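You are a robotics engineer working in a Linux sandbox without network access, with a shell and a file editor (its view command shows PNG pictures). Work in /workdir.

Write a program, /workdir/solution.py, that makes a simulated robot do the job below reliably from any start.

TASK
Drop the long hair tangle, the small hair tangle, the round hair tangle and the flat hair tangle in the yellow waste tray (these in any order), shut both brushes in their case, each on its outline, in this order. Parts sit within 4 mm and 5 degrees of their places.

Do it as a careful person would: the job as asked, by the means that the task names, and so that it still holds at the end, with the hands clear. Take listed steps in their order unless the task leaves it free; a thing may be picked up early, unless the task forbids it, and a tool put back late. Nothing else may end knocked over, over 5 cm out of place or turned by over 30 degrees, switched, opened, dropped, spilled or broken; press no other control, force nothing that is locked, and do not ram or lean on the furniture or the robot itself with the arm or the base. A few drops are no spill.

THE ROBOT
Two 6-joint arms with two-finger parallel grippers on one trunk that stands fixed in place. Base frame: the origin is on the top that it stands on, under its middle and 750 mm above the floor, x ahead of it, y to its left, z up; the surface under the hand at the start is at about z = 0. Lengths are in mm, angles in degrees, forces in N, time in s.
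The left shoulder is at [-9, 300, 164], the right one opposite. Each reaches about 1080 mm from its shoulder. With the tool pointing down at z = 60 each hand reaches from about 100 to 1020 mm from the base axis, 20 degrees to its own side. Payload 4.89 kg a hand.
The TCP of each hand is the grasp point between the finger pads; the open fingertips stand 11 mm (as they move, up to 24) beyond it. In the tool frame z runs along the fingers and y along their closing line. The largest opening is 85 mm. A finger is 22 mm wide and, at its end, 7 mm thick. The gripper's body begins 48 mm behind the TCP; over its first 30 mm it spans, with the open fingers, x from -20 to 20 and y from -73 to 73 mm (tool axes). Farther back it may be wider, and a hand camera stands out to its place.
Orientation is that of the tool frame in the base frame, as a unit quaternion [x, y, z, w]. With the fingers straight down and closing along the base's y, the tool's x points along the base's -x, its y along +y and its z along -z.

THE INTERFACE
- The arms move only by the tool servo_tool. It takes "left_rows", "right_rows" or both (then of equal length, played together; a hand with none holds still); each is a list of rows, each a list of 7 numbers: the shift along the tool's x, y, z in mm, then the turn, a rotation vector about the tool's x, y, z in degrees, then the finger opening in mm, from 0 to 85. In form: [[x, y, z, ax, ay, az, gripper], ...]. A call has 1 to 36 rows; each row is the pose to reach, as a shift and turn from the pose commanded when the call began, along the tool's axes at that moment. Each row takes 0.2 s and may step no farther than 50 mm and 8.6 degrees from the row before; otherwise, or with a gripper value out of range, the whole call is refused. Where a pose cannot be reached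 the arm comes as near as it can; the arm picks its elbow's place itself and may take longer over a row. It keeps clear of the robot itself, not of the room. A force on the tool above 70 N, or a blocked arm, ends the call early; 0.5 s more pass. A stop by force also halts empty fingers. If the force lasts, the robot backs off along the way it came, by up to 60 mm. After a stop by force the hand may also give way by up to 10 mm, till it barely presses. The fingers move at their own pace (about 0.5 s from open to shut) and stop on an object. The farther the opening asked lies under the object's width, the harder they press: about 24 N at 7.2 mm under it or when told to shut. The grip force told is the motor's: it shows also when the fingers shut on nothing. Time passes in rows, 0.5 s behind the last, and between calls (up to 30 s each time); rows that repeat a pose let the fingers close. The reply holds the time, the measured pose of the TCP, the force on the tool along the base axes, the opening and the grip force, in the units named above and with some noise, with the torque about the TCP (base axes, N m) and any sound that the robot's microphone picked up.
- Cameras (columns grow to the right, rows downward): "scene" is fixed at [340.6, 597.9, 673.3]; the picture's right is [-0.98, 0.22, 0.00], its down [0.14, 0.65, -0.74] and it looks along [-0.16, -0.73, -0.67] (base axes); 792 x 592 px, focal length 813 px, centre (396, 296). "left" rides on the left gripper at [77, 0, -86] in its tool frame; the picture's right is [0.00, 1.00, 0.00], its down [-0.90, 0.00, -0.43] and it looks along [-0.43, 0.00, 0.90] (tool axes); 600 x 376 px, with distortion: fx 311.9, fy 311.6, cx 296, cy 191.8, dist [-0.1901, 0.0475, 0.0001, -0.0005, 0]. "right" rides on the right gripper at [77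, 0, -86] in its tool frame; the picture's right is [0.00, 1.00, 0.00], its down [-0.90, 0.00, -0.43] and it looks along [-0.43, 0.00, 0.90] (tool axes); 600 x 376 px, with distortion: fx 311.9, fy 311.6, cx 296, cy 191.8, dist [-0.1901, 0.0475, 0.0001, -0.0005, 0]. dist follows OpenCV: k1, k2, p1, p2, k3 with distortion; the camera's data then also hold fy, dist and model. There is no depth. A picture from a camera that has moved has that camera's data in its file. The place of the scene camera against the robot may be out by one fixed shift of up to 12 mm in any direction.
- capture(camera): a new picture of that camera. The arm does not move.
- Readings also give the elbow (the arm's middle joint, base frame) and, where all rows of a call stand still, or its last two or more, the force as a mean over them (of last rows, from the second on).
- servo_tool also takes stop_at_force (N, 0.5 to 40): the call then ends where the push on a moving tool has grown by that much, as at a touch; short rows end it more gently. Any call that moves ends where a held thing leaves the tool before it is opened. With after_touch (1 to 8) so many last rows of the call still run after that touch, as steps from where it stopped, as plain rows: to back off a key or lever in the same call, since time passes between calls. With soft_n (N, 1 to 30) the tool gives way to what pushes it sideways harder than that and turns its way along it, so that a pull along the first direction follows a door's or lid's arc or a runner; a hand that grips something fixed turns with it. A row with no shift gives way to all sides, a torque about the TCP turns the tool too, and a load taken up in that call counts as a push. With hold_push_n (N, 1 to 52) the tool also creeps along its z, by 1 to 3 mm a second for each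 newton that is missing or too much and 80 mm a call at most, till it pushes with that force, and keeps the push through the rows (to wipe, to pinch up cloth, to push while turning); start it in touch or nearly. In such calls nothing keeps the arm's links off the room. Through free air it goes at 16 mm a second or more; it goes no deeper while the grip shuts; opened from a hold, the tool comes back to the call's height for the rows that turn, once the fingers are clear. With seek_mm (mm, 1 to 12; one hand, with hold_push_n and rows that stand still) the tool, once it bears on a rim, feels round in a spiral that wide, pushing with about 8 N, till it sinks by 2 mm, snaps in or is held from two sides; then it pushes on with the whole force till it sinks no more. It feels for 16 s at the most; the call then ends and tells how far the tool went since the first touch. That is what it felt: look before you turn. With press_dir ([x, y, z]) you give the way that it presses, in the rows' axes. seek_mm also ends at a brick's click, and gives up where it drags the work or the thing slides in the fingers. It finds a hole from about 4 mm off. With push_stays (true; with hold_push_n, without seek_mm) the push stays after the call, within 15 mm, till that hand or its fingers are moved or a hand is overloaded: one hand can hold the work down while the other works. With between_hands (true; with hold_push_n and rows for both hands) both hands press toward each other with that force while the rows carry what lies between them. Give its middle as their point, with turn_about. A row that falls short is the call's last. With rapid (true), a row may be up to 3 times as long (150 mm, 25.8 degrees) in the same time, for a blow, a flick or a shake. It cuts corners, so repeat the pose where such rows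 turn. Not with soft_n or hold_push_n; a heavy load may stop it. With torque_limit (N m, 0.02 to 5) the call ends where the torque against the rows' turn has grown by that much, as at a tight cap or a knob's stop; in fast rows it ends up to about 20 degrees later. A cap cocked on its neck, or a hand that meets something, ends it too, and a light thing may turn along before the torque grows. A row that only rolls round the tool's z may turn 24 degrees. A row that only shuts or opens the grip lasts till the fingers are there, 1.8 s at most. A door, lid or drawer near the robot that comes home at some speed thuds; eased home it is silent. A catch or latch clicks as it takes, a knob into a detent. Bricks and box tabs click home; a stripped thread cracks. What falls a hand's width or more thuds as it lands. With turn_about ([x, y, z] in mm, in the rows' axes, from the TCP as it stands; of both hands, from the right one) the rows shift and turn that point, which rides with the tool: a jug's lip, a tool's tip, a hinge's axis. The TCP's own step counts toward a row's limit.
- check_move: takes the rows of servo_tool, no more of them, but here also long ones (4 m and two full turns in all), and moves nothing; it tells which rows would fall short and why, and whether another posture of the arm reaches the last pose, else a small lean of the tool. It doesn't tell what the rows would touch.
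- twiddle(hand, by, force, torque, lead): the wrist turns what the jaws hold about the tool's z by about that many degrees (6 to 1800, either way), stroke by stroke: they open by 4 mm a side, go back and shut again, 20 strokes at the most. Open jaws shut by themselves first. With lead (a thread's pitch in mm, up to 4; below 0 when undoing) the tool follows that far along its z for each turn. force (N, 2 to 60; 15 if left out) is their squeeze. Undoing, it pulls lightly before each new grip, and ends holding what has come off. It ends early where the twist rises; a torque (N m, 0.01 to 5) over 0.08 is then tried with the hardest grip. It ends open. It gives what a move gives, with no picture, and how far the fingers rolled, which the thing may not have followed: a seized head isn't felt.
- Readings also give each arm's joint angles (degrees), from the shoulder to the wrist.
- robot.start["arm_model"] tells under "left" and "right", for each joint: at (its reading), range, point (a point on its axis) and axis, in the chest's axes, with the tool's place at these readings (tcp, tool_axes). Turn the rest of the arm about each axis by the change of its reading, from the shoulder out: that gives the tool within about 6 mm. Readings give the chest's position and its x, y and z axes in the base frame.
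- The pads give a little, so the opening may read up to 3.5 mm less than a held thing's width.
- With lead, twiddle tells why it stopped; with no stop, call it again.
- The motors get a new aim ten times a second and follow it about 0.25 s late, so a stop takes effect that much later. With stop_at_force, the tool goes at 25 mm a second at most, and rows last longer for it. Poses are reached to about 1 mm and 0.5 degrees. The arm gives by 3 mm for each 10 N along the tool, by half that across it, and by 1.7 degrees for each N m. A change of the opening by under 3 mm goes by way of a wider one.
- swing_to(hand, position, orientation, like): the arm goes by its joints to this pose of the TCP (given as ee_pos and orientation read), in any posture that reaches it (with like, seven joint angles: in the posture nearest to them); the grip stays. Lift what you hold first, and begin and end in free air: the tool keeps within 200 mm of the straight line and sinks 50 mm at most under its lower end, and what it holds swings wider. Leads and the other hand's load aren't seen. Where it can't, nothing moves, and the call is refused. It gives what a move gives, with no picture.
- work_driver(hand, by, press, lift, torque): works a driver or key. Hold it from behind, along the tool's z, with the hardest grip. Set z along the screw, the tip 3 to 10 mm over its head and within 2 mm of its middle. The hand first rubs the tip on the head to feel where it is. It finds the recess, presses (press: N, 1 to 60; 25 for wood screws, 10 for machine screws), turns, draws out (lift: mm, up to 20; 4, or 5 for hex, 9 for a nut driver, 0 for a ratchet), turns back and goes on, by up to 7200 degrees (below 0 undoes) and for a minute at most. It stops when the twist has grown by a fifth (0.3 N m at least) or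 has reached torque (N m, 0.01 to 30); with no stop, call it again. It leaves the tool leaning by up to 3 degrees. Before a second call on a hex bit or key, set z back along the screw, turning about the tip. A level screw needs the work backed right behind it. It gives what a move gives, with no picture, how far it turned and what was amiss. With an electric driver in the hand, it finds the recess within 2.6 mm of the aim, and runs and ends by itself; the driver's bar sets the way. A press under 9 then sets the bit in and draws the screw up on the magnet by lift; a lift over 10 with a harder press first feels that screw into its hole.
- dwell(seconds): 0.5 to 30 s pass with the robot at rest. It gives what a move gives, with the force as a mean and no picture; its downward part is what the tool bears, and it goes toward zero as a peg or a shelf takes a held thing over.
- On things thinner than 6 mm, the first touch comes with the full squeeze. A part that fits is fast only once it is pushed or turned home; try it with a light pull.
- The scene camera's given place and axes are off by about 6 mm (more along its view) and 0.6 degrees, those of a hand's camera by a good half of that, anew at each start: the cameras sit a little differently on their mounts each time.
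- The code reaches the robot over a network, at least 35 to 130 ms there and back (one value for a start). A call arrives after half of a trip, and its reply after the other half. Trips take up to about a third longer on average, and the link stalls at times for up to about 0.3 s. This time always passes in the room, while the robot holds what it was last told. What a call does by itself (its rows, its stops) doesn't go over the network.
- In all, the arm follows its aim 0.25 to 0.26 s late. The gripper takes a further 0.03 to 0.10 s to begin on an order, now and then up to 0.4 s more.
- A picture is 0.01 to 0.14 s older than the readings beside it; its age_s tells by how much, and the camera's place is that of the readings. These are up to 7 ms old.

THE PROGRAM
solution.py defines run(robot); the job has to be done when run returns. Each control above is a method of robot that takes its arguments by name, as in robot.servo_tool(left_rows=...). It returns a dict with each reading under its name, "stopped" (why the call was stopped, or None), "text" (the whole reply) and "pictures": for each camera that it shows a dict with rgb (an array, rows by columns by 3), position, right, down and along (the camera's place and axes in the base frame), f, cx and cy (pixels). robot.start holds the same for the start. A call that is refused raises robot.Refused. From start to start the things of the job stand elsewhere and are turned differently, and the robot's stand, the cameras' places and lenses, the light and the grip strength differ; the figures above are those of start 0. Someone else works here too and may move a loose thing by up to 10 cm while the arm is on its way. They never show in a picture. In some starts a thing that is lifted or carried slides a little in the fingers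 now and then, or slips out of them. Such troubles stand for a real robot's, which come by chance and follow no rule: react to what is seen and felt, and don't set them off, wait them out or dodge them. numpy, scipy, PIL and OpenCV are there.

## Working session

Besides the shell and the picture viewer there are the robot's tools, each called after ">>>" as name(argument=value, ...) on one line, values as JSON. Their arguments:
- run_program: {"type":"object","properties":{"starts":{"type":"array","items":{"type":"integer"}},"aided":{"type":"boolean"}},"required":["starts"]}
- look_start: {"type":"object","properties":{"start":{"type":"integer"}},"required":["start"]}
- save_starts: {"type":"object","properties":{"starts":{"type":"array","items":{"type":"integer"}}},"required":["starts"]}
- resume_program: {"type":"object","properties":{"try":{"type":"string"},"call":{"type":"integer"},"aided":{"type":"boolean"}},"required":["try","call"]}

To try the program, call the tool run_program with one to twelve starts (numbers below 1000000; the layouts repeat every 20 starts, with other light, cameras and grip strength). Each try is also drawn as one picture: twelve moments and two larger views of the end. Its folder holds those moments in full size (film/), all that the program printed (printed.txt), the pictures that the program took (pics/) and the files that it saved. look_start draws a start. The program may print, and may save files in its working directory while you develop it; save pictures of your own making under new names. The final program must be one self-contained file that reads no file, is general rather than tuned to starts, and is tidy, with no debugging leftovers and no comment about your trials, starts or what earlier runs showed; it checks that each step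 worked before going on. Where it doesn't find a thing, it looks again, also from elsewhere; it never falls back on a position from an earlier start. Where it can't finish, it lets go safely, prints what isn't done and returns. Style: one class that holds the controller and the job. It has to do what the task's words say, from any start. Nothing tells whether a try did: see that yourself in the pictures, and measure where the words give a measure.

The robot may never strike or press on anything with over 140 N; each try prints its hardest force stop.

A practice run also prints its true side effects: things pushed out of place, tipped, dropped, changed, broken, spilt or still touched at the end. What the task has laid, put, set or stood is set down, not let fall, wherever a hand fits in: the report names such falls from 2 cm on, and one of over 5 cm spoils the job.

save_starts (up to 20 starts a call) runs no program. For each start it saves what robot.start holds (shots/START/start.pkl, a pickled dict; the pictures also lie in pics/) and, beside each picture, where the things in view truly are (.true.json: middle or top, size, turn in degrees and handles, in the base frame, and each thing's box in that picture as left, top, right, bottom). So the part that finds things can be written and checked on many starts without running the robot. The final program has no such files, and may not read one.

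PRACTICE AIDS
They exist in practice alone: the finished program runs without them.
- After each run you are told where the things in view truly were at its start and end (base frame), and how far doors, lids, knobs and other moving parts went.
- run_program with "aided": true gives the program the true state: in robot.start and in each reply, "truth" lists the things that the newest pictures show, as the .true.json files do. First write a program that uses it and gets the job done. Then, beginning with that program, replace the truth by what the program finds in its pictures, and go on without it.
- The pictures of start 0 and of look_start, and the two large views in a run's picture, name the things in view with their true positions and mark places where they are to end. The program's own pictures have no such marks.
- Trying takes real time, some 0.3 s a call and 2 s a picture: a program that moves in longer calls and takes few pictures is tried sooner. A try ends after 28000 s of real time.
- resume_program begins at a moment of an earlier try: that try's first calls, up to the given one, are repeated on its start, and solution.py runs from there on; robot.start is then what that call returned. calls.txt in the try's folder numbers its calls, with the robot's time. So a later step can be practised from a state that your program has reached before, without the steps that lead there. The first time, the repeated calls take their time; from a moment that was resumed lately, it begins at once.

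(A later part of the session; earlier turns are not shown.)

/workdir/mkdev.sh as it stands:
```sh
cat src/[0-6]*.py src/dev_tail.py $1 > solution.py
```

```bash
cd /workdir && cat src/30_view.py src/40_see.py
```

```text
    # ------------------------------------------------------------------ what stands where

    def place(self, spot, along=0.0, across=0.0, z=0.0):
        """Point given in the frame of a thing at spot (x, y, yaw)."""
        along, across, z = (np.asarray(v, float)[..., None] for v in (along, across, z))
        return np.array([spot[0], spot[1], 0.0]) + along * self.heading(spot[2]) + across * self.heading(spot[2] + 90) + z * UP

    def relative(self, pose, spot):
        """A pose (x, y, yaw, z, tilt) in the frame of a thing at spot."""
        off = self.place(pose) - self.place(spot)
        return np.array([off @ self.heading(spot[2]), off @ self.heading(spot[2] + 90), self.wrap(pose[2] - spot[2]), *pose[3:]])

    def outline_pose(self, colour):
        case = self.things["case"]
        return np.array([*self.place(case, OUTLINE_SIDE[colour])[:2], case[2] + 90, CASE_FLOOR, 0.0])

    def bare(self, colour):
        """Whether a brush's outline is free to be seen."""
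        if colour in self.seats or colour == self.carried:
            return False
        return np.linalg.norm((self.things[colour] - self.outline_pose(colour))[:2]) > 25

    @property
    def lid(self):
        return self.things["case"][4] if "case" in self.things else LID_OPEN

    def obstacles(self):
        """Named boxes that the arms keep off."""
        boxes = [("counter", (0, 0, 0, 3000, 3000, -8))]
        for name, spot in self.things.items():
            if name == "tray":
                parts = [(0, 60, 80, 35)]
            elif name == "case":
                a = np.radians(self.lid)
                lid = HINGE + 84 * np.cos(a) - 10 * np.sin(a), 86 * abs(np.cos(a)) + 14 * np.sin(a), 118
                parts = [(0, 80, 118, 33 if self.seats else 24), (*lid, 24 + 170 * np.sin(a) + 20 * max(np.cos(a), 0))]
            else:
                parts = [] if name == self.carried else [(62, 50, 24, spot[3] + 36), (-50, 62, 18, spot[3] + 14)]
            boxes += [(name, (*self.place(spot, along)[:2], spot[2], *size)) for along, *size in parts]
        # The toiletries stand to the left of the case, the taller ones farther off.
        return boxes + [("toiletries", (450, self.busy + start + 500, 0, 300, 500, height))
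                        for start, height in ((20, 20), (170, 130), (320, 300))]

    def park(self, hand, make_way=True):
        p, R = self.rest[hand]
        if np.linalg.norm(self.aim[hand][0] - p) > 10:
            self.travel(hand, p, R, make_way=make_way)

    def parked(self, hand):
        """Balls around the other arm as it stands when parked."""
        mate = HANDS[hand == "left"]
        return self.body(mate, self.joints(mate, *self.rest[mate])[0], 85)

    # ------------------------------------------------------------------ cameras

    def snap(self, hand):
        """Take a picture with a hand's camera."""
        picture, balls = self.call("capture", camera=hand)["pictures"][hand], [MAST]
        for arm in HANDS:
            c, r = self.body(arm, self.joints(arm, *self.pose(arm))[0], self.width(arm), berth=0)
            balls.append(np.delete(np.column_stack([c, r])[:57], [39, 40] if arm == hand else [], axis=0))
        axes = np.array([picture["right"], picture["down"], picture["along"]], float)
        return self.develop(dict(camera=hand, rgb=np.asarray(picture["rgb"])[..., :3], at=np.array(picture["position"], float),
                                 axes=axes, lens=self.lens(picture), balls=np.vstack(balls)))

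    def develop(self, view):
        """Add the tint of each pixel to a view, with NaN where the robot is in the way.

        A tint is log red/green, log blue/green and log brightness, against the counter's white.
        """
        rgb = cv2.GaussianBlur(view["rgb"].astype(np.float32), (0, 0), 0.8)
        (rows, columns), (fx, fy, cx, cy, *bend), (at, axes) = rgb.shape[:2], view["lens"], self.eye(view)
        grid = np.stack(np.meshgrid(np.arange(1.5, columns, 4), np.arange(1.5, rows, 4)), -1)
        rays = cv2.undistortPoints(grid.reshape(-1, 1, 2), np.array([[fx, 0, cx], [0, fy, cy], [0, 0, 1]]), np.array(bend))
        rays = np.column_stack([rays[:, 0], np.ones(len(rays))]) @ axes
        ends = at + rays * (at[2] - 20) / np.maximum(-rays[:, 2:], 0.05)
        blocked = self.hidden(at, ends, view["balls"][:, :3], view["balls"][:, 3] + 1).reshape(grid.shape[:2])
        blocked = cv2.resize(blocked.astype(np.float32), (columns, rows)) > 0.3
        if view["camera"] not in self.white:
            free = rgb[~blocked]
            self.white[view["camera"]] = np.median(free[free.sum(1) >= np.percentile(free.sum(1), 65)], axis=0)
        logs = np.log(rgb / self.white[view["camera"]] + 0.03)
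        tint = np.dstack([logs[..., 0] - logs[..., 1], logs[..., 2] - logs[..., 1], logs.mean(2)])
        return dict(view, tint=np.where(blocked[..., None], np.nan, tint))

    @staticmethod
    def lens(picture):
        return np.array([picture["f"], picture.get("fy", picture["f"]), picture["cx"], picture["cy"],
                         *np.asarray(picture.get("dist", np.zeros(5)), float)[:5]])

    def eye(self, view, error=None):
        """Place and axes of a view's camera, with the error of its mount taken out."""
        error = self.mount_error[view["camera"]] if error is None else error
        return view["at"] + error[:3] @ view["axes"], Rotation.from_rotvec(error[3:], degrees=True).as_matrix().T @ view["axes"]

    @staticmethod
    def pixels(lens, c):
        """Pixels of points given in the camera's frame; far outside the picture for those that it cannot see."""
        fx, fy, cx, cy, k1, k2, p1, p2, k3 = lens
        depth = np.maximum(c[..., 2], 1e-3)
        x, y = c[..., 0] / depth, c[..., 1] / depth
        r = np.minimum(x * x + y * y, 4.0)
        bend = 1 + r * (k1 + r * (k2 + r * k3))
        uv = np.stack([fx * (x * bend + 2 * p1 * x * y + p2 * (r + 2 * x * x)) + cx,
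                       fy * (y * bend + p1 * (r + 2 * y * y) + 2 * p2 * x * y) + cy], -1)
        return np.where((r < 4.0)[..., None], uv, -1000.0)

    def project(self, view, points, error=None):
        at, axes = self.eye(view, error)
        return self.pixels(view["lens"], (points - at) @ axes.T)

    def sample(self, view, points):
        """Tints that a view shows at these points."""
        where = self.project(view, points).reshape(-1, 2).T[::-1]
        return np.stack([ndimage.map_coordinates(view["tint"][..., k], where, order=1, cval=np.nan) for k in range(3)],
                        -1).reshape(points.shape)

    @staticmethod
    def hidden(eye, points, centres, radii):
        """Whether balls stand between an eye and each point."""
        rays, to = points - eye[..., None, :], centres - eye[..., None, :]
        length = np.linalg.norm(rays, axis=-1)[..., None]
        along = np.minimum(rays @ np.swapaxes(to, -1, -2) / length, length)
        off = (to * to).sum(-1)[..., None, :] - 2 * along * (rays @ np.swapaxes(to, -1, -2) / length) + along ** 2
        return ((off < radii ** 2) & (along > 0)).any(-1)

    def vantage(self, hand, points, height, yaws, shun=(), slant=(0, 0)):
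        """Tool pose from which a hand's camera sees points best, about this high and at this slant (x, y) above them."""
        opening = self.viewing_grip(hand)
        choices = itertools.product(yaws, ((25, 0), (8, 0), (40, 0), (35, 50), (35, -50)), (-0.3, 0, 0.3), (-0.3, 0, 0.3))
        yaw, lean, swing, dx, dy = np.array([(a, *b, c, d) for a, b, c, d in choices], float).T
        R = self.attitude(yaw, lean, yaw + 180 + swing)
        eye = points.mean(0) + height * np.column_stack([dx, dy, np.ones_like(dx)])
        mount, axes, lens, size = self.mount[hand]
        p = eye - R @ mount
        fits = self.room(hand, p, R, opening=opening, other=self.parked(hand)) > 24
        for used in shun:
            fits &= np.linalg.norm(p - used, axis=1) > 50
        if not fits.any():
            raise Trouble(f"the {hand} hand finds no place to look from")
        p, R, eye, aside = p[fits], R[fits], eye[fits], np.hypot(dx - slant[0], dy - slant[1])[fits]
        q = self.joints(hand, p, R)[0]
        c, r = self.body(hand, q, opening, berth=0)
        keep = np.delete(np.arange(57), [39, 40])
        uv = self.pixels(lens, (points - eye[:, None]) @ R @ axes.T)
        seen = ((uv > 12) & (uv < size - 12)).all(-1) & ~self.hidden(eye, points, c[:, keep], r[keep] + 3)
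        score = 10 * seen.mean(1) - 2 * aside - 0.25 * np.abs(q - self.angles(hand)).max(1) - np.abs(uv - size / 2).mean((1, 2)) / 400
        return p[score.argmax()], R[score.argmax()]

    def viewing_grip(self, hand):
        """The fingers open out of the camera's way, unless they pinch hair."""
        return 0.0 if hand == "right" and self.pinching else 85.0

    def look(self, hand, points, height, yaws, **wishes):
        """Take a hand's camera to where it sees these points, and return the view."""
        self.travel(hand, *self.vantage(hand, points, height, yaws, **wishes), self.viewing_grip(hand))
        return self.snap(hand)

    # ------------------------------------------------------------------ fitting shapes to pictures

    @staticmethod
    def rim(corners, low, high, contrast, centre=(0.0, 0.0), step=2.5):
        """Edges of an upright wall along a line of corners that has the thing on its left.

        A row holds a point, the outward normals of the two faces that meet there, and the change of tint to expect inward.
        """
        corners = np.array(corners, float) + centre
        run = np.concatenate([[0], np.cumsum(np.linalg.norm(np.diff(corners, axis=0), axis=1))])
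        marks = np.linspace(0, run[-1], int(np.ceil(run[-1] / step)) + 1)
        ends = np.column_stack([np.interp(marks, run, column) for column in corners.T])
        (x, y), (dx, dy) = (ends[1:] + ends[:-1]).T / 2, np.diff(ends, axis=0).T
        length, zero = np.hypot(dx, dy), np.zeros_like(x)
        return np.vstack([np.column_stack([x, y, zero + z, dy / length, -dx / length, zero, zero, zero, zero + cap,
                                           np.tile(contrast, (len(x), 1))]) for z, cap in ((low, -1), (high, 1))])

    @staticmethod
    def mirrored(half):
        """Closed line of corners from the half widths of a shape along its axis."""
        half = np.array(half, float)
        return np.vstack([half * [1, -1], half[::-1], half[:1] * [1, -1]])

    @classmethod
    def rounded(cls, length, width, radius):
        """Closed line of corners round a rectangle of these half sizes with round corners."""
        a = np.radians(np.linspace(0, 90, 6))
        end = np.column_stack([length - radius + radius * np.sin(a), width - radius + radius * np.cos(a)])
        return cls.mirrored(np.vstack([end[::-1] * [-1, 1], end]))

    @staticmethod
    def turned(edges, turn, about=(0, 0, 0), shift=(0, 0, 0)):
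        """Edges turned by a rotation vector (degrees) about a point, then shifted."""
        R = Rotation.from_rotvec(turn, degrees=True).as_matrix().T
        return np.hstack([(edges[:, :3] - about) @ R + about + shift, edges[:, 3:6] @ R, edges[:, 6:9] @ R, edges[:, 9:]])

    def shape(self, name, pose):
        """Edges of a thing in its own frame: those that stay, and those that tilt (a whole brush, or the case's lid)."""
        none = np.zeros((0, 12))
        if name == "tray":
            return self.rim(self.rounded(59.5, 79.7, 15), 7, 32.5, (0, -1.5, 0), step=4), none
        if name in BRUSHES:
            # On the counter a brush stands out by its colour, in and above the case by its brightness.
            colour, bright = {"mint": ((-14, 0, 0), (2.5, 0, 1)), "pink": ((6, 0, 0), (-2, 0, 1))}[name]
            contrast, head = (bright, HEAD[:3]) if pose[3] > 2 else (colour, HEAD)
            sides = np.vstack([HANDLE[::-1], HANDLE * [1, -1]]), head * [1, -1], head[::-1]
            return none, np.vstack([self.rim(side, 5.5, 8.5, contrast) for side in sides]
                                   + [self.rim([(BAND[0], -8), (BAND[0], 8)], 13, 13, colour, step=1),
                                      self.rim([(BAND[1], 7), (BAND[1], -7)], 13, 13, colour, step=1),
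                                      self.rim(self.rounded(4.8, 4.8, 4.8), 13, 13, (0, 0, -1.5), (HOLE, 0), step=1.5)])
        outline = np.vstack([self.rim(self.mirrored(OUTLINE), CASE_FLOOR, CASE_FLOOR, (0, 0, 1.3)),
                             self.rim(self.rounded(4, 4, 4), CASE_FLOOR, CASE_FLOOR, (0, 0, -1.3), (HOLE, 0), step=1.5)])
        inside = [self.turned(outline, (0, 0, 90), shift=(OUTLINE_SIDE[colour], 0, 0)) for colour in BRUSHES if self.bare(colour)]
        if name == "outlines":
            return np.vstack(inside), none
        inside += [self.posed(colour, self.shape(colour, seat), seat) for colour, seat in self.seats.items() if pose[4] > 70]
        base, lid = (self.rim(self.rounded(78.7, 117.4, 10.5), *heights, (-2.5, 2.5, -0.3), step=4) for heights in ((1, 22), (25.5, 42.5)))
        if pose[4] < LID_AJAR:
            return base[base[:, 8] < 0], lid[lid[:, 8] > 0]
        return none if name == "lid" else np.vstack([base[base[:, 0] > -70]] + inside), lid[lid[:, 0] > -70]

    def posed(self, name, shape, pose):
        """Edges of a shape at a pose: x, y, yaw, z and tilt."""
        about = (NECK, 0, 7) if name in BRUSHES else (HINGE, 0, HINGE_Z)
        edges = np.vstack([shape[0], self.turned(shape[1], (0, -pose[4], 0), about)])
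        return self.turned(edges, (0, 0, pose[2]), shift=(pose[0], pose[1], pose[3]))

    def trace(self, view, edges, reach):
        """Look for edges within reach (mm) of where a view should show them.

        Returns which edges are in sight, and for those how clear and how far off they are, and in which plane through the camera.
        """
        at, axes = self.eye(view)
        back = at - edges[:, :3]
        sides = (edges[:, 3:6] * back).sum(1) > 0, (edges[:, 6:9] * back).sum(1) > 0
        index = np.flatnonzero(sides[0] != sides[1])
        edges, back = edges[index], back[index]
        tangent = np.cross(edges[:, 3:6], edges[:, 6:9])
        out = np.cross(tangent, back)
        out *= (np.sign((out * (edges[:, 3:6] + edges[:, 6:9])).sum(1)) / np.linalg.norm(out, axis=1))[:, None]
        steps, pixel = np.linspace(-reach, reach, 41), np.linalg.norm(back, axis=1)[:, None] / view["lens"][0]
        inner, outer = (self.sample(view, edges[:, None, :3] + (steps + k * pixel)[..., None] * out[:, None]) for k in (-1.6, 1.6))
        rise = ((inner - outer) * edges[:, None, 9:]).sum(-1)
        best = np.nan_to_num(rise * np.exp(-0.4 * (steps / reach) ** 2), nan=-9).argmax(1)
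        planes = np.cross(steps[best, None] * out - back, tangent) @ axes.T
        planes /= np.linalg.norm(planes, axis=1)[:, None]
        seen = ~np.isnan(rise[:, 15:26]).any(1)
        return index[seen], rise[np.arange(len(best)), best][seen], steps[best][seen], planes[seen]

    def fit(self, name, views, pose, give, reaches=(8, 4, 3, 2.5), calibrate=False):
        """Move a pose by about give at most (along, across, yaw, z, tilt), till the thing's edges lie on those in the views.

        Returns the pose and its agreement with the views.
        With calibrate, the error of the camera's mount is fitted too.
        """
        shape, camera = self.shape(name, pose), views[0]["camera"]
        first = np.concatenate([pose, self.mount_error[camera]])
        give = np.concatenate([give, np.array([2, 2, 4, 0.3, 0.3, 0.3]) * calibrate])
        free, amounts = np.flatnonzero(give), np.zeros(np.count_nonzero(give))

        def state(amounts):
            values = first.copy()
            values[free] += give[free] * amounts
            values[:2] = self.place(first, *(values - first)[:2])[:2]
            return values

        def misfit(amounts):
            values = state(amounts)
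            points, parts = self.posed(name, shape, values[:5])[:, :3], []
            for view, (index, clear, _, planes) in zip(views, traces):
                at, axes = self.eye(view, values[5:] if calibrate else None)
                off = (((points[index] - at) @ axes.T) * planes).sum(1) / (0.5 + 0.25 * reach)
                parts.append(np.clip(2 * clear - 0.4, 0, 1) * np.sign(off) * np.sqrt(np.log1p(off * off)))
            return np.concatenate(parts + [amounts])

        for reach in reaches:
            traces = [self.trace(view, self.posed(name, shape, state(amounts)[:5]), reach) for view in views]
            amounts = least_squares(misfit, amounts, method="lm").x
            self.mount_error[camera] = state(amounts)[5:]
        return state(amounts)[:5], *self.agreement(name, views, state(amounts)[:5])

    def agreement(self, name, views, pose, slack=1.8):
        """How many edges of a thing at a pose are in sight, and the share of them found in the direction where it is least."""
        edges, normals, found = self.posed(name, self.shape(name, pose), pose), [], []
        for view in views:
            index, clear, off, _ = self.trace(view, edges, 2 * slack)
            normals.append(edges[index, 3:6])
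            found.append((clear > 0.3) & (np.abs(off) < slack))
        weights = (np.vstack(normals) @ self.heading(pose[2] + np.array([0, 90])).T) ** 2
        return len(weights), ((np.concatenate(found) @ weights + 2) / (weights.sum(0) + 4)).min()

    def top_view(self, views, spot, length, width, z, cell):
        """Tints on a level grid of these half sizes round a spot, as the mean of the views; and the grid's points."""
        points = self.place(spot, *np.meshgrid(np.arange(-length, length + 0.1, cell), np.arange(-width, width + 0.1, cell)), z)
        tints = np.array([self.sample(view, points) for view in views])
        count = (~np.isnan(tints)).sum(0)
        return np.where(count > 0, np.nansum(tints, 0) / np.maximum(count, 1), np.nan).astype(np.float32), points

    def patches(self, name):
        """Rough look of a thing from above: tint, weight, middle and half sizes of patches, each painted over the earlier ones."""
        if name == "tray":
            return [("yellow", -1, 0, 0, 85, 105), ("yellow", 0, 0, 0, 68, 88), ("yellow", 1, 0, 0, 56, 76)]
        if name in BRUSHES:
            return [(name, -0.6, -68, 0, 68, 38), (name, 0, -58, 0, 60, 23), (name, 1, -70, 0, 36, 13), (name, -1.5, -15, 0, 10, 9),
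                    (name, 1, 12, 0, 9, 10), ("dark", 0.3, 66, 0, 38, 14)]
        patches = [("navy", 0.1, -164, 0, 72, 110)] if self.lid > 150 else []
        for colour, side in OUTLINE_SIDE.items():
            tint = colour if colour in self.seats else colour + " outline"
            patches += [(tint, -0.4, side, 0, 36, 135), (tint, 0, side, 0, 23, 118), (tint, 1, side, -66, 12, 34), (tint, 1, side, 60, 14, 46)]
        return patches

    def search(self, name, views, region, least):
        """The likeliest spots for a thing in a region (x, y, half length, half width), by its colours."""
        tint, points = self.top_view(views, (*region[:2], 0), *region[2:], {"tray": 22, "case": 6}.get(name, 14), 4)
        patches, half = self.patches(name), 260 if name == "case" else 140
        kinds = sorted({patch[0] for patch in patches})
        likeness = [np.nan_to_num(1 / (1 + (((tint - TINTS[kind][0]) / TINTS[kind][1]) ** 2).sum(-1) ** 2)) for kind in kinds]
        x, y = np.meshgrid(*[np.arange(-half, half + 1, 4)] * 2)
        yaws, scores = np.arange(-180, 0 if name == "tray" else 180, 4), []
        for cos, sin, _ in self.heading(yaws):
            kernels = np.zeros((len(kinds), *x.shape))
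            for kind, weight, along, across, length, width in patches:
                kernels[kinds.index(kind)][(abs(x * cos + y * sin - along) <= length) & (abs(y * cos - x * sin - across) <= width)] = weight
            kernels /= kernels[kernels > 0].sum()
            scores.append(sum(cv2.filter2D(like, -1, kernel, borderType=cv2.BORDER_CONSTANT) for like, kernel in zip(likeness, kernels)))
        scores = np.array(scores, np.float32)
        peaks = np.argwhere((scores == ndimage.maximum_filter(scores, 9, mode="wrap")) & (scores > max(least, 0.7 * scores.max())))
        peaks = sorted(map(tuple, peaks), key=lambda peak: -scores[peak])[:4]
        return [(*points[row, column, :2], yaws[k]) for k, row, column in peaks]

    def counter_edge(self, views):
        """How far ahead the dark top that the robot stands on meets the light counter."""
        tint, points = self.top_view(views, (250, -300, 0), 200, 500, 0, 4)
        light = np.nan_to_num(np.clip(tint[..., 2], -0.7, -0.3), nan=-0.5).mean(0)
        return points[0, np.convolve(np.diff(light), np.bartlett(15), "same").argmax(), 0]

    @staticmethod
    def blobs(mask, points, least):
        """Middles of the parts of a mask that have at least so many cells."""
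        labels, count = ndimage.label(mask)
        return [points[labels == k].mean(0) for k in range(1, count + 1) if (labels == k).sum() >= least]

    def hair_on(self, colour, view):
        """Where along a brush the tangles sit, from its neck to its tip."""
        spot = self.things[colour]
        tint, points = self.top_view([view], (*self.place(spot, 64)[:2], spot[2]), 56, 20, spot[3] + 31, 1)
        if np.isnan(tint[8:-8, 14:-20]).mean() > 0.02:
            raise Trouble(f"the head of the {colour} brush is hidden")
        brown = cv2.GaussianBlur(np.nan_to_num(-tint[..., 1]), (0, 0), 2.5)
        hair = brown > np.maximum(0.135, 0.6 * ndimage.maximum_filter(brown, 31))
        alongs = np.sort([(point - self.place(spot)) @ self.heading(spot[2]) for point in self.blobs(hair, points, 25)])
        return [group.mean() for group in np.split(alongs, np.flatnonzero(np.diff(alongs) > 16) + 1) if len(group)]

    def loose_hair(self, view, near):
        """Tangles that lie round a point, but neither in the tray nor on the head of a brush; the nearest first."""
        tint, points = self.top_view([view], (*near[:2], 0), 160, 160, 5, 1)
        brown, light = (cv2.GaussianBlur(np.nan_to_num(part), (0, 0), 2) for part in (-tint[..., 1], tint[..., 2]))
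        dark = cv2.morphologyEx(light, cv2.MORPH_BLACKHAT, np.ones((61, 61), np.uint8))
        hair = (brown > 0.09) & (dark > 0.25) & (points[..., 0] < self.wall - 30) & (points[..., 1] < self.busy)
        heads = [(*self.place(self.things[colour], 64)[:2], self.things[colour][2], 56, 24, 40) for colour in BRUSHES]
        for box in heads + [(*self.things["tray"][:3], 72, 92, 40)]:
            hair &= self.box_gap(points, box) > 0
        return sorted(self.blobs(hair, points, 30), key=lambda point: np.linalg.norm(point[:2] - near[:2]))

    def hair_in_tray(self, view, point):
        """Area (square mm) that hair covers round a point on the tray's floor."""
        tint = self.top_view([view], (*point[:2], self.things["tray"][2]), 36, 40, 8, 1)[0]
        red, dark = (cv2.morphologyEx(cv2.GaussianBlur(np.nan_to_num(part), (0, 0), 1), cv2.MORPH_TOPHAT, np.ones((35, 35), np.uint8))
                     for part in (tint[..., 0], -tint[..., 2]))
        return ((red > 0.05) & (dark > 0.35))[16:-16, 18:-18].sum()
```

```bash
cd /workdir && cat src/50_look.py src/dev_tail.py src/90_tail.py
```

```text
    # ------------------------------------------------------------------ looking

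    def survey(self):
        """Find all things roughly, from high above; where one is missing, look again from other places."""
        views, missing = [], [name for name in ("case", "tray", *BRUSHES) if name not in self.seats]
        if self.lid < 70:
            missing.remove("case")
        for stations, yaws in (((("left", 60), ("right", -620), ("right", -300)), (0,)),
                               ((("left", 250), ("left", -120), ("right", -780), ("right", -460), ("right", -150)), (-50, 50))):
            for hand, y in stations:
                self.park(HANDS[hand == "left"], hand == "right")
                points = np.array([(x, y + dy, 0.0) for x in (120, 300, 480, 560) for dy in (-300, -100, 100, 300)])
                views.append(self.look(hand, points, 480, yaws))
            self.wall = self.counter_edge(views) + COUNTER_DEPTH
            for name in list(missing):
                spots = self.search(name, views, (330, -280, 330, 720), 0.45)
                if spots:
                    missing.remove(name)
                    guess, known = self.guess(name, spots[0]), self.things.get(name)
                    if known is None or np.abs(guess - known)[:3].max() > 12:
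                        self.things[name] = guess
            if not missing:
                break
        else:
            raise Trouble("could not find: " + ", ".join(missing))
        # The toiletries begin beyond the case and its open lid.
        self.busy = self.place(self.things["case"], [80, 80, -250, -250], [118, -118, 118, -118])[:, 1].max()
        return views

    def guess(self, name, spot):
        """Pose of a thing at a spot, with its yaw as near as may be to the one it had."""
        x, y, yaw = spot
        if name in self.things:
            turn = 180 if name == "tray" else 360
            yaw -= turn * np.round((yaw - self.things[name][2]) / turn)
        inside = name in BRUSHES and "case" in self.things and self.box_gap(self.place(spot), (*self.things["case"][:3], 60, 30, 1)) < 0
        return np.array([x, y, yaw, CASE_FLOOR * inside, self.lid * (name == "case")], float)

    def calibrate(self, hand):
        """Measure how a hand's camera sits on its mount, from the outlines in the case seen from three sides."""
        self.mount_error[hand] = np.zeros(6)
        self.inspect("case", hand, rough=True)
        case = self.things["case"]
        points = self.place(case, *np.array(list(itertools.product((-50, 0, 50), (-100, 20, 60, 105)))).T, CASE_FLOOR)
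        views = [self.look(hand, points, height, yaws, slant=slant) for yaws, height, slant in
                 (((-80, -60), 200, (0, 0.3)), ((0,), 260, (-0.3, 0)), ((80, 60), 200, (0.3, -0.3)))]
        pose, count, share = self.fit("outlines", views, case, (10, 10, 5, 0, 0), (10, 6, 3, 2, 1.5, 1.5), calibrate=True)
        if count < 600 or share < 0.75:
            raise Trouble(f"the outlines do not match the pictures of the {hand} camera")
        self.things["case"] = pose
        self.park(hand)

    def trials(self, name, view):
        """Poses at which a thing may be in a view, and their give: first where it was, then wherever its colours are."""
        known = self.things[name]
        yield known, (6, 6, 4, 0, 4 * (name == "case" and LID_AJAR < known[4] < LID_OPEN))
        for spot in self.search(name, [view], (*known[:2], 300, 300), 0.15) + [known[:3]]:
            guess = self.guess(name, spot)
            yield guess, (8, 8, 5, 0, 0)
            if name in BRUSHES:
                yield guess + (0, 0, 0, 8, 0), (8, 8, 5, 10, 8)
            elif name == "case" and len(self.seats) == len(BRUSHES):
                poses = [np.append(guess[:4], angle) for angle in np.arange(0, LID_OPEN + 1, 4)]
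                yield max(poses, key=lambda pose: self.agreement("lid", [view], pose, 6)[1]), (8, 8, 5, 0, 5)

    def locate(self, name, view, rough=False):
        """Find a thing in a view, near where it was. Returns whether it was found."""
        best = (0.0, None)
        for guess, give in self.trials(name, view):
            pose, count, share = self.fit(name, [view], guess, give, (12, 8, 4, 3, 2.5))
            share = self.agreement(name, [view], pose, 3.5)[1] if rough else share
            share *= min(count / 80, 1) * (0.85 if give[3] else 1)
            best = max(best, (share, pose), key=lambda fit: fit[0])
            if share > 0.68:
                break
        if best[0] > 0.5:
            self.things[name] = best[1]
        return best[0] > 0.5

    def inspect(self, name, hand="right", rough=False):
        """Look at a thing from close above it; once more if it has moved, and from elsewhere if it is not found."""
        shun = []
        for _ in range(4):
            spot = self.things[name]
            if name in BRUSHES:
                points, height = self.place(spot, np.linspace(-114, 122, 12), 0, spot[3] + np.linspace(10, 34, 12)), 205
            else:
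                points = self.place(spot, *np.array(list(itertools.product((-65, 0, 65), (-100, -50, 0, 50, 100)))).T, 15)
                height = 330 if name == "case" and len(self.seats) == len(BRUSHES) else 240
            view = self.look(hand, points, height + 70 * len(shun), spot[2] + np.array([0, 90, 180, -90]), shun=shun)
            if not self.locate(name, view, rough):
                shun.append(self.aim[hand][0])
            elif np.abs(self.things[name] - spot)[:3].max() < 20:
                return view
            if len(shun) == 2:
                break
        raise Trouble(f"lost sight of the {name}")

    def unmoved(self, name, view):
        """Whether a view shows a thing (or the case's lid) where it is taken to be, or too little of it to tell."""
        count, share = self.agreement(name, [view], self.things["case" if name == "lid" else name], 4.5)
        return count < 30 or share > 0.42

    def confirm(self, name, view):
        if not self.unmoved(name, view):
            raise Trouble(f"the {name} is not where it was")



# ---- development logging
import pickle, traceback, builtins, sys
LOG=open('log.txt','w'); META=[]
np.set_printoptions(linewidth=200,suppress=True,precision=2)
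def log(*a): builtins.print(*a,file=LOG,flush=True)
def print(*a): log('>>',*a); builtins.print(*a)
def chain():
    f=sys._getframe(2); n=[]
    while f:
        if f.f_code.co_filename==chain.__code__.co_filename and f.f_code.co_name not in('w','run','attempt','clear_hair','<lambda>','<listcomp>','look'): n.append(f.f_code.co_name)
        f=f.f_back
    return '/'.join(n[::-1])
def short(a): return [x for x in a if not isinstance(x,dict) and not callable(x) and not (isinstance(x,list) and x and isinstance(x[0],dict))]
def watch(name,pre=False):
    f=getattr(BrushJob,name)
    def w(self,*a,**k):
        if pre: log('%.0f'%self.now['clock'],name,*short(a))
        try: r=f(self,*a,**k)
        except Trouble as e:
            log('   !',name,e,{h:(self.width(h),self.now[h+'_ee_pos']) for h in HANDS}); raise
        if not pre: log('    ',name,*short(a)[:1],'->',r)
        return r
    setattr(BrushJob,name,w)
for n in 'survey calibrate inspect carry slide_clear lay_elsewhere pluck discard gather pinch stow swing_lid press_lid back_off'.split(): watch(n,True)
for n in 'fit hair_on hair_in_tray loose_hair search relative landing_pose unmoved press_lid'.split(): watch(n)
_snap,_play,_agree=BrushJob.snap,BrushJob.play,BrushJob.agreement
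def snap(self,hand):
    v=_snap(self,hand)
    META.append(dict(tag=chain(),view={k:x for k,x in v.items() if k not in('rgb','tint')},things={k:x.copy() for k,x in self.things.items()},seats=dict(self.seats),carried=self.carried,
        err=dict(self.mount_error),white=dict(self.white),wall=self.wall,busy=self.busy,pose={h:self.pose(h) for h in HANDS},w={h:self.width(h) for h in HANDS},clock=self.now['clock'],truth=self.now.get('truth')))
    pickle.dump(META,open('meta.pkl','wb')); log('    pic',len(META)-1,hand,META[-1]['tag']); return v
def play(self,hand,poses,*a,**k):
    poses=list(poses); r=_play(self,hand,poses,*a,**k)
    if r or k or self.clicked: log('    play',chain(),hand,r,'off',self.pose(hand)[0]-poses[-1][0],'w',self.width(hand),'click'*self.clicked)
    return r
def agreement(self,*a):
    r=_agree(self,*a)
    if sys._getframe(1).f_code.co_name in('unmoved','locate'): log('     agree',r)
    return r
BrushJob.snap,BrushJob.play,BrushJob.agreement=snap,play,agreement
def run(robot):
    b=BrushJob(robot)
    try: b.run()
    finally: log(b.things,b.seats,b.mount_error); builtins.print('seats',[(s[:3]-[OUTLINE_SIDE[c],0,90]).round(1) for c,s in b.seats.items()])


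def run(robot):
    BrushJob(robot).run()
```

```bash
cd /workdir && cat src/60_job.py
```

```text
    # ------------------------------------------------------------------ carrying a brush

    def brush_frame(self, pose):
        """Origin and axes of a brush at a pose."""
        R = Rotation.from_euler("ZY", (pose[2], -pose[4]), degrees=True).as_matrix()
        return self.place(pose, NECK, 0, pose[3] + 7) - R @ (NECK, 0, 7), R

    def grip_pose(self, pose, flip, lean, along):
        """Tool pose with the fingertips on both sides of a brush at a pose."""
        (origin, axes), R = self.brush_frame(pose), self.attitude(flip, lean, 0)
        tips = np.array([along, 0, 1.8 + 11 * abs(np.sin(np.radians(lean)))])
        return origin + axes @ (tips - self.tip(GRIP_WIDTH[along]) * R[:, 2]), axes @ R

    def choose_grip(self, colour, goal, alongs=(NECK,)):
        """Hand, camera side, lean and place with which a brush can be both gripped and laid at goal, or None."""
        best = (-np.inf, None)
        for hand, flip, lean, along in itertools.product(HANDS, (0, 180), (0, 12, -12, 25, -25), alongs):
            rooms = []
            for pose in (self.things[colour], goal):
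                p, R = self.grip_pose(pose, flip, lean, along)
                touch = (colour, "counter", "case") if pose[3] > 2 else (colour, "counter")
                rooms.append(self.room(hand, p + np.linspace(0, 90, 3)[:, None] * UP, R, opening=GRIP_WIDTH[along] + 16,
                                       touch=touch, other=self.parked(hand)).min())
            score = min(*rooms, 22) - 0.2 * abs(lean) - 12 * (flip > 0) - (hand == "left") + self.rng.uniform(0, 5 * self.setbacks)
            if min(rooms) > 3 and score > best[0]:
                best = score, (hand, flip, lean, along)
        return best[1]

    def take_hold(self, colour, hand, *grip):
        """Shut a hand on a brush where it lies."""
        width, (p, R) = GRIP_WIDTH[grip[-1]], self.grip_pose(self.things[colour], *grip)
        self.travel(hand, p + 90 * UP, R, 70)
        view = self.snap(hand)
        pose, count, share = self.fit(colour, [view], self.things[colour], (3, 3, 2, 0, 0))
        if count > 100 and share > 0.6:
            self.things[colour] = pose
        self.confirm(colour, view)
        p, R = self.grip_pose(self.things[colour], *grip)
        self.move(hand, p + 36 * UP, R, opening=width + 16)
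        if self.move(hand, p, step=5, stop_at_force=6) and self.aim[hand][0][2] > p[2] + 3:
            raise Trouble(f"the fingers met something above the {colour} brush")
        if not width - 6 < self.grip(hand, 0) < width + 10:
            raise Trouble(f"missed the {colour} brush")
        origin, axes = self.brush_frame(self.things[colour])
        self.carried, self.picked_at = colour, (p, R)
        self.load[hand] = np.array([[*(origin + axes @ (a, 0, z) - p) @ R, r]
                                    for a, z, r in ((-95, 12, 16), (-55, 12, 16), (35, 18, 21), (65, 18, 21), (93, 18, 21))])

    def let_go(self, hand):
        """Open the fingers off a brush that lies on something, and lift the hand."""
        self.grip(hand, self.width(hand) + 12)
        self.carried, self.load[hand] = None, None
        self.rise(hand, 70)

    def landing_pose(self, hand, view, goal, grip):
        """Tool pose that lays the carried brush at goal, allowing for how far the view shows it to have slid in the fingers."""
        (p, R), (now, axes) = self.grip_pose(goal, *grip), self.pose(hand)
        expected = goal + (*(now - p)[:2], Rotation.from_matrix(axes @ R.T).as_rotvec(degrees=True)[2], (now - p)[2], 0)
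        fits = [self.fit(self.carried, [view], expected + (*self.heading(goal[2])[:2] * slide, 0, 0, tilt), (4, 1, 0.7, 4, 5))
                for slide, tilt in ((0, 0), (-10, 0), (10, 0), (0, -10), (0, 10))] if grip[0] == 0 else []
        pose, count, share = max(fits, key=lambda fit: fit[2] * min(fit[1] / 80, 1), default=(expected, 0, 0))
        if count < 50 or share < 0.55:
            return p, R
        (origin, frame), (target, target_frame) = self.brush_frame(pose), self.brush_frame(goal)
        return target + target_frame @ frame.T @ (now - origin), target_frame @ frame.T @ axes

    def carry(self, colour, goal, choice):
        """Take a brush to a goal in the case or on the counter, and set it down there."""
        hand, *grip = choice
        self.take_hold(colour, *choice)
        self.rise(hand, 48, step=8)
        for _ in range(3):
            if self.width(hand) < 10:
                raise Trouble(f"the {colour} brush slipped from the fingers")
            p, R = self.grip_pose(goal, *grip)
            self.travel(hand, p + 46 * UP, R, step=28)
            if goal[3]:
                view = self.snap(hand)
                self.confirm("case", view)
                p, R = self.landing_pose(hand, view, goal, grip)
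            self.move(hand, p + 27 * UP, R, step=6)
            self.move(hand, p - 4 * UP, step=3, stop_at_force=3)
            if self.width(hand) > 10 and (self.pose(hand)[0][2] < p[2] + 4.5 or not goal[3]):
                self.things[colour] = goal
                return self.let_go(hand)
            self.rise(hand, p[2] + 46 - self.aim[hand][0][2], step=8)
        raise Trouble(f"the {colour} brush does not go down into its place")

    def space_around(self, colour, spot):
        """Distances of a brush at spot from each other thing, and the least one of fingers at its neck."""
        along = np.linspace(-100, 100, 21)
        brush, fingers = self.place(spot, along), self.place(spot, [NECK - 9, NECK + 9] * 2, [-25, -25, 25, 25])
        others = [box for name, box in self.obstacles() if name not in (colour, "counter")]
        gaps = np.array([self.box_gap(brush, box) for box in others] + [self.wall - brush[:, 0]])
        half_width = np.interp(along, [-70, -20, 0, 20], [18, 10, 10, 24])
        return (gaps - half_width).min(1), min(self.box_gap(fingers, box).min() for box in others)

    def hemmed_in(self, colour):
        brush, fingers = self.space_around(colour, self.things[colour])
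        return self.things[colour][3] < 2 and (brush.min() < -1 or fingers < 8)

    def slide_clear(self, colour):
        """Slide a brush out from under the lid, or from close beside another thing."""
        here = self.things[colour]
        now, options = self.space_around(colour, here)[0], []
        for way, far in itertools.product(range(0, 360, 20), (30, 55, 80)):
            steps = [here + k * far * np.append(self.heading(way), (0, 0)) for k in (0.25, 0.5, 0.75, 1)]
            spaces = [self.space_around(colour, spot) for spot in steps]
            if all((brush >= np.minimum(now - 2, 5)).all() for brush, _ in spaces) and steps[-1][0] > here[0] - 20:
                options.append((min(spaces[-1][0].min(), spaces[-1][1], 25) - 0.05 * far, steps[-1]))
        for _, goal in sorted(options, key=lambda option: -option[0])[:12]:
            choice = self.choose_grip(colour, goal, tuple(GRIP_WIDTH))
            if choice:
                self.take_hold(colour, *choice)
                self.move(choice[0], self.grip_pose(goal, *choice[1:])[0], step=5, stop_at_force=8)
                self.things[colour] = goal
                return self.let_go(choice[0])
        raise Trouble(f"found no way to slide the {colour} brush clear")

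    def free_spots(self, colour):
        """Poses on the counter where a brush would lie clear of everything, the nearest first."""
        here, spots = self.things[colour], []
        for x, y, yaw in itertools.product(np.arange(self.wall - 330, self.wall - 90, 25), np.arange(-650, self.busy, 25),
                                           (0, 25, -25, -50, -80, 50)):
            if x + 100 * np.cos(np.radians(yaw)) < self.wall - 90 and self.space_around(colour, (x, y, yaw))[0].min() > 26:
                spots.append((np.hypot(x - here[0], y - here[1]) + abs(self.wrap(yaw - here[2])), (x, y, yaw, 0, 0)))
        return [np.array(spot, float) for _, spot in sorted(spots)]

    def lay_elsewhere(self, colour, suits):
        """Lay a brush on the nearest free place that suits the next step."""
        here = self.things[colour]
        for spot in self.free_spots(colour):
            self.things[colour] = spot
            workable = suits()
            self.things[colour] = here
            choice = workable and self.choose_grip(colour, spot)
            if choice:
                return self.carry(colour, spot, choice)
        raise Trouble(f"found no better place for the {colour} brush")

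    # ------------------------------------------------------------------ the hair

    def pinch_pose(self, point, yaw):
        """Tool pose with the shut fingertips at a point."""
        return point + self.tip(0) * UP, self.attitude(yaw)

    def hold_pose(self, spot, along, lean, toward):
        """Tool pose in which the lower edge of the shut fingertips bears on the handle of a brush at spot."""
        R = self.attitude(toward + 180, lean, toward)
        return self.place(spot, along, 0, HANDLE_TOP) - self.tip(0) * R[..., 2] + 11 * R[..., 0], R

    def plan_pluck(self, colour, along, need=10.0):
        """How the left hand holds a brush down and how the right one is turned to pinch at along, or None."""
        spot, touch = self.things[colour], (colour, "counter")
        holds = np.array(list(itertools.product((-80, -64, -48), (18, 30, 42), range(-180, 180, 15))), float)
        p, R = self.hold_pose(spot, *holds.T)
        room = np.minimum(self.room("left", p, R, opening=0, touch=touch, other=False),
                          self.room("left", p + 60 * UP, R, opening=0, other=False))
        fits = room > need
        if spot[3] > 2 or not fits.any():
            return None
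        holds, room = holds[fits], room[fits]
        left = [self.body("left", self.joints("left", p[fits] + rise * UP, R[fits])[0], 0) for rise in (0, 60)]
        awkward = 0.12 * holds[:, 1] + 6 * np.abs(np.cos(np.radians(holds[:, 2] - spot[2]))) + 0.08 * np.abs(holds[:, 0] + 64)
        awkward += self.rng.uniform(0, 6 * self.setbacks, len(holds))
        best = (-np.inf, None)
        for turn in (0, 180, 18, -18, 162, -162):
            p, R = self.pinch_pose(self.place(spot, along, 0, BRISTLE_TOP), spot[2] + turn)
            p = p + np.linspace(0, DRAW, 3)[:, None] * UP
            own = self.room("right", p, R, opening=50, touch=touch, other=False).min()
            right, radii = self.body("right", self.joints("right", p, R)[0], 50)
            apart = np.min([self.gap(*left[0], balls, radii) for balls in right]
                           + [self.gap(*left[1], balls, radii) for balls in right[1:]], axis=0)
            score = np.minimum(np.minimum(apart, own), 32) + np.minimum(room, 16) - awkward - 4 * (turn % 180 != 0)
            score[np.minimum(apart, own) < need] = -np.inf
            if score.max() > best[0]:
                best = score.max(), (holds[score.argmax()], turn)
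        return best[1]

    def hold_down(self, colour, hold):
        """Press the handle of a brush onto the counter with the left hand, while the right camera watches the brush."""
        p, R = self.hold_pose(self.things[colour], *hold)
        self.travel("left", p + 60 * UP, R, 0, keep_off=8)
        self.confirm(colour, self.snap("right"))
        self.move("left", p + 5 * UP, R, step=12)
        self.play("left", [(p + 5 * UP, R)] * 8, hold_push_n=12, press_dir=[float(v) for v in -UP @ R], push_stays=True)
        if abs(self.pose("left")[0][2] - p[2]) > 4:
            raise Trouble(f"the left hand did not come to rest on the handle of the {colour} brush")

    def pinch(self, p, R, draw):
        """Pinch hair with the right hand at a pose, or on what it meets above that, and draw it up."""
        self.move("right", p + 14 * UP, R, opening=50, stop_at_force=8)
        if self.move("right", p, step=5, stop_at_force=8):
            self.rise("right", 3)
        self.grip("right", 0)
        self.pinching = True
        self.lost_near.append(p)
        self.rise("right", 40, step=4)
        self.rise("right", p[2] + draw - self.aim["right"][0][2], step=8)

    def pluck(self, colour, along):
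        """Pull one tangle off a brush."""
        (hold, turn), spot = self.plan_pluck(colour, along), self.things[colour]
        p, R = self.pinch_pose(self.place(spot, along, 0, BRISTLE_TOP - 0.5), spot[2] + turn)
        self.travel("right", p + 75 * UP, R, 50)
        self.hold_down(colour, hold)
        if np.linalg.norm(self.aim["right"][0] - p) > 85:
            self.travel("right", p + 75 * UP, R, 50, make_way=False)
        self.pinch(p, R, DRAW)
        self.rise("left", 50)
        self.park("left")

    def drop_pose(self):
        """The next bare point of the tray's floor, and the tool pose with the fingertips low over it."""
        tray, options = self.things["tray"], []
        point = self.place(tray, *[(22, 34), (-22, -34), (-22, 34), (22, -34)][self.binned % 4], 20)
        for turn, lean, toward in itertools.product((0, 180, 90, -90), (0, 15, 30), range(0, 360, 45)):
            R = self.attitude(tray[2] + turn, lean, toward)
            p = point - self.tip(0) * R[:, 2]
            room = self.room("right", p + np.array([[0], [110]]) * UP, R, opening=26, touch=("tray", "counter")).min()
            effort = np.abs(self.joints("right", p, R)[0] - self.angles("right")).max()
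            options.append((min(room, 12) - 0.2 * lean - effort, room, p, R))
        _, room, p, R = max(options, key=lambda option: option[0])
        if room < 0:
            raise Trouble("the right hand cannot reach into the tray")
        return point, p, R

    def discard(self):
        """Let go of the pinched tangle in the tray, and see whether it lies there."""
        _, p, R = self.drop_pose()
        self.travel("right", p + 110 * UP, R, step=28)
        if not self.locate("tray", self.snap("right")):
            self.inspect("tray")
        point, p, R = self.drop_pose()
        self.travel("right", p + 60 * UP, R, step=28)
        if self.move("right", p, step=8, stop_at_force=8) and self.aim["right"][0][2] > p[2] + 8:
            raise Trouble("the fingers met something above the tray")
        self.grip("right", 26)
        self.pinching = False
        self.rise("right", 110, step=20)
        if self.hair_in_tray(self.snap("right"), point) > 45 or self.hair_in_tray(self.inspect("tray"), point) > 45:
            self.binned += 1
            self.lost_near.pop()
        else:
            self.lost_near.append((self.lost_near[-1] + point) / 2)
            self.lost_near.append(point)

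    def clean(self, colour):
        """Take the tangles off a brush to the tray, one by one."""
        for _ in range(10):
            if self.pinching:
                self.discard()
            hair = self.hair_on(colour, self.inspect(colour))
            if not hair:
                return
            if self.hemmed_in(colour):
                self.slide_clear(colour)
            elif all(self.plan_pluck(colour, along) for along in hair):
                self.pluck(colour, hair[-1])
            else:
                self.lay_elsewhere(colour, lambda: all(self.plan_pluck(colour, along, 15) for along in hair))
        raise Trouble(f"there is still hair on the {colour} brush")

    def loose_tangle(self, near):
        """Look for a tangle that has dropped near a point, and then at it from straight above. Returns where it is, or None."""
        for height, spread in ((300, 130), (180, 30)):
            points = np.array([(near[0] + dx, near[1] + dy, 0) for dx in (-spread, 0, spread) for dy in (-spread, 0, spread)])
            found = self.loose_hair(self.look("right", points, height, (0, 90, -90, 180)), near)
            if not found:
                return None
            near = found[0]
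        return near

    def gather(self):
        """Pick up tangles that have dropped on their way to the tray."""
        for _ in range(12):
            if self.pinching:
                self.discard()
            if self.binned >= TANGLES or not self.lost_near:
                return
            point = self.loose_tangle(self.lost_near.pop())
            if point is not None:
                under = [name for name, box in self.obstacles() if self.box_gap(point, box) < 15]
                poses = [self.pinch_pose(point * (1, 1, 0) + 0.5 * UP, yaw) for yaw in range(-90, 270, 30)]
                p, R = max(poses, key=lambda pose: min(self.room("right", *pose, opening=50, touch=under), 20) + self.rng.uniform(0, 4))
                self.travel("right", p + 75 * UP, R, 50)
                self.pinch(p, R, 75)

    def clear_hair(self):
        """Bring all tangles to the tray. One that drops may land on a brush, so those are looked at again after a search."""
        for _ in range(3):
            before = self.binned
            for colour in BRUSHES:
                self.attempt(self.clean, colour)
            self.attempt(self.gather)
            if self.binned >= TANGLES or self.binned == before:
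                return

    # ------------------------------------------------------------------ stowing

    def stow(self, colour):
        """Lay a brush on its outline, and again if it is not well on it."""
        def choose():
            return self.choose_grip(colour, self.outline_pose(colour))

        for _ in range(6):
            view = self.inspect(colour)
            if not self.bare(colour):
                self.locate("case", view)
                along, across, yaw, z, tilt = self.relative(self.things[colour], self.outline_pose(colour))
                if np.hypot(along, across) < 2.6 and abs(yaw) < 3 and z < CASE_FLOOR + 3 and abs(tilt) < 3:
                    self.seats[colour] = self.relative(self.things.pop(colour), self.things["case"])
                    return
            if self.hemmed_in(colour):
                self.slide_clear(colour)
            elif choose():
                self.inspect("case", choose()[0])
                if choose():
                    self.carry(colour, self.outline_pose(colour), choose())
            else:
                self.lay_elsewhere(colour, choose)
        raise Trouble(f"the {colour} brush does not lie on its outline")

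    # ------------------------------------------------------------------ the lid

    def tab_pose(self, angle, lean, flip, corner):
        """Tool pose that has the lid's tab in one corner of the fingertips, so that they clear the lid's wall.

        The fingers lean to point toward the latch side; corner is 1 for the one on the latch side, else -1.
        """
        case, a = self.things["case"], np.radians(angle)
        tab = self.place(case, HINGE + TAB_REACH * np.cos(a) - TAB_RISE * np.sin(a), 0,
                         HINGE_Z + TAB_REACH * np.sin(a) + TAB_RISE * np.cos(a))
        R = self.attitude(case[2] + 180, lean, case[2])
        p = tab - (self.tip(TAB_WIDTH) - 4.2) * R[..., 2] - corner * 7.0 * R[..., 0]
        return p, R * ([-1, -1, 1] if flip else [1, 1, 1])

    def plan_swing(self, hand, flip, corner, angles):
        """Cost and leans of the swing through these lid angles that leaves room and lets the tab turn least in the fingers."""
        leans = np.arange(-56.0, 38, 2)
        p, R = self.tab_pose(*np.meshgrid(angles, leans, indexing="ij"), flip, corner)
        how = dict(opening=56, touch=("case", "counter"), other=self.parked(hand))
        room = np.array([self.room(hand, *poses, **how) for poses in zip(p, R)])
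        for k in (0, -1):
            room[k] = np.minimum(room[k], self.room(hand, p[k] - 50 * R[k, ..., 2], R[k], **how))
        slant, (least, most) = 90 + leans - angles[:, None], {1: (-120, -10), -1: (14, 84)}[corner]
        cost = np.where((room > 4) & (slant >= least) & (slant <= most), 0.2 * np.maximum(16 - room, 0), np.inf)
        cost += 0.02 * np.maximum(np.abs(leans) - 36, 0)
        q, turn = self.joints(hand, p, R)[0], leans[:, None] - leans
        total, came_from = cost[0] + 0.5 * np.abs(q[0] - self.angles(hand)).max(1), []
        for k in range(1, len(angles)):
            smooth = (np.abs(turn) <= 4) & (np.abs(q[k][:, None] - q[k - 1]).max(-1) < 0.25)
            options = total + np.where(smooth, 0.05 * (turn - angles[k] + angles[k - 1]) ** 2, np.inf)
            came_from.append(options.argmin(1))
            total = options.min(1) + cost[k]
        path = [total.argmin()]
        for choice in came_from[::-1]:
            path.append(choice[path[-1]])
        return total.min() + self.rng.uniform(0, 3 * self.setbacks), ndimage.uniform_filter1d(leans[path[::-1]], 3, mode="nearest")

    def swing_lid(self, corner, ends):
        """Pinch the lid's tab lightly and lead it to the first of these angles that a hand can follow."""
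        for end in ends:
            angles = np.linspace(self.lid, end, 32)
            plans = [(*self.plan_swing(*way, corner, angles), *way) for way in itertools.product(HANDS, (False, True))]
            cost, leans, hand, flip = min(plans, key=lambda plan: plan[0])
            if np.isfinite(cost):
                break
        else:
            raise Trouble("no hand can follow the lid")
        self.park(HANDS[hand == "left"])
        p, R = self.tab_pose(self.lid, leans[0], flip, corner)
        self.travel(hand, p - 50 * R[:, 2], R, 58)
        self.confirm("lid", self.snap(hand))
        self.move(hand, p - 14 * R[:, 2], R)
        self.move(hand, p, step=4, stop_at_force=5)
        caught = self.grip(hand, TAB_WIDTH - 3) > TAB_WIDTH - 1.8
        if caught:
            self.clicked = False
            self.play(hand, zip(*self.tab_pose(angles, leans, flip, corner)))
            self.things["case"][4] = end if end == LID_UPRIGHT else 0
        self.grip(hand, 56)
        self.move(hand, self.aim[hand][0] - 50 * self.aim[hand][1][:, 2])
        if not caught:
            raise Trouble("missed the tab of the lid")

    def press_lid(self):
        """Press the lowered lid into its latch with a fingertip. Returns whether it went all the way down."""
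        options, point = [], self.place(self.things["case"], 55, 0, LID_TOP)
        for hand, yaw, lean, toward in itertools.product(HANDS, range(0, 360, 45), (0, 20), range(0, 360, 90)):
            R = self.attitude(yaw, lean, toward)
            p = point + (11 * abs(R[2, 0]) + 7 * abs(R[2, 1])) * UP - self.tip(0) * R[:, 2]
            room = self.room(hand, p + np.array([[0], [60]]) * UP, R, opening=0, touch=("case",), other=self.parked(hand)).min()
            options.append((min(room, 15) - 0.2 * lean, hand, p, R))
        _, hand, p, R = max(options, key=lambda option: option[0])
        self.travel(hand, p + 60 * UP, R, 0)
        self.move(hand, p + 20 * UP)
        self.move(hand, p - 9 * UP, step=2, stop_at_force=20)
        down = self.pose(hand)[0][2] < p[2] + 1.5
        self.rise(hand, 60)
        return down

    def shut_lid(self):
        """Stand the lid up, lead it down from the other side, and make sure of the latch."""
        for _ in range(6):
            self.inspect("case")
            if self.lid > LID_UPRIGHT + 12:
                self.swing_lid(1, [LID_UPRIGHT])
            elif self.lid > LID_AJAR:
                self.swing_lid(-1, [end for end in (0, 12, 25, 40) if end < self.lid])
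            elif self.clicked or self.press_lid() or self.clicked:
                return
        raise Trouble("the lid does not latch")

    # ------------------------------------------------------------------ the job

    def back_off(self):
        """Put a carried brush back where it was taken from, and lift both hands off the work."""
        for hand in HANDS:
            if self.load[hand] is not None:
                if self.width(hand) > 10:
                    p, R = self.picked_at
                    if self.aim[hand][0][2] < p[2] + 44:
                        self.rise(hand, p[2] + 48 - self.aim[hand][0][2], step=8)
                    self.travel(hand, p + 48 * UP, R, step=28)
                    self.move(hand, p - 6 * UP, step=4, stop_at_force=3)
                self.let_go(hand)
        for hand in HANDS[::-1]:
            if self.aim[hand][0][2] < 110:
                self.rise(hand, 50)

    def attempt(self, step, *arguments, tries=5):
        """Do a step; after a setback, back off, find all things anew and begin it again."""
        for self.setbacks in range(tries):
            try:
                if self.setbacks:
                    self.back_off()
                    self.survey()
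                return step(*arguments)
            except Trouble as trouble:
                print(f"Setback: {trouble}.")
        raise Trouble("too many setbacks")

    def undone(self):
        """The parts of the job that are not known to be done."""
        parts = [f"{TANGLES - self.binned} of the tangles were not seen to land in the tray"] * (self.binned < TANGLES)
        parts += [f"the {colour} brush is not on its outline" for colour in BRUSHES if colour not in self.seats]
        return parts + ["the case is not shut"] * (not self.shut)

    def run(self):
        try:
            self.attempt(self.survey, tries=2)
            for hand in HANDS:
                self.attempt(self.calibrate, hand)
            self.clear_hair()
            for colour in BRUSHES:
                self.attempt(self.stow, colour)
            self.attempt(self.shut_lid)
            self.shut = True
        except Trouble as trouble:
            print(f"Giving up: {trouble}.")
        for step in (self.back_off, lambda: self.park("left"), lambda: self.park("right")):
            try:
                step()
            except Trouble as trouble:
                print(f"Could not clear the hands: {trouble}.")
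        print("Not done: " + "; ".join(self.undone()) + "." if self.undone() else "The job is done.")
```

```bash
cd /workdir && sh mkdev.sh && python -c "import solution"
```

```text
(no output)
```

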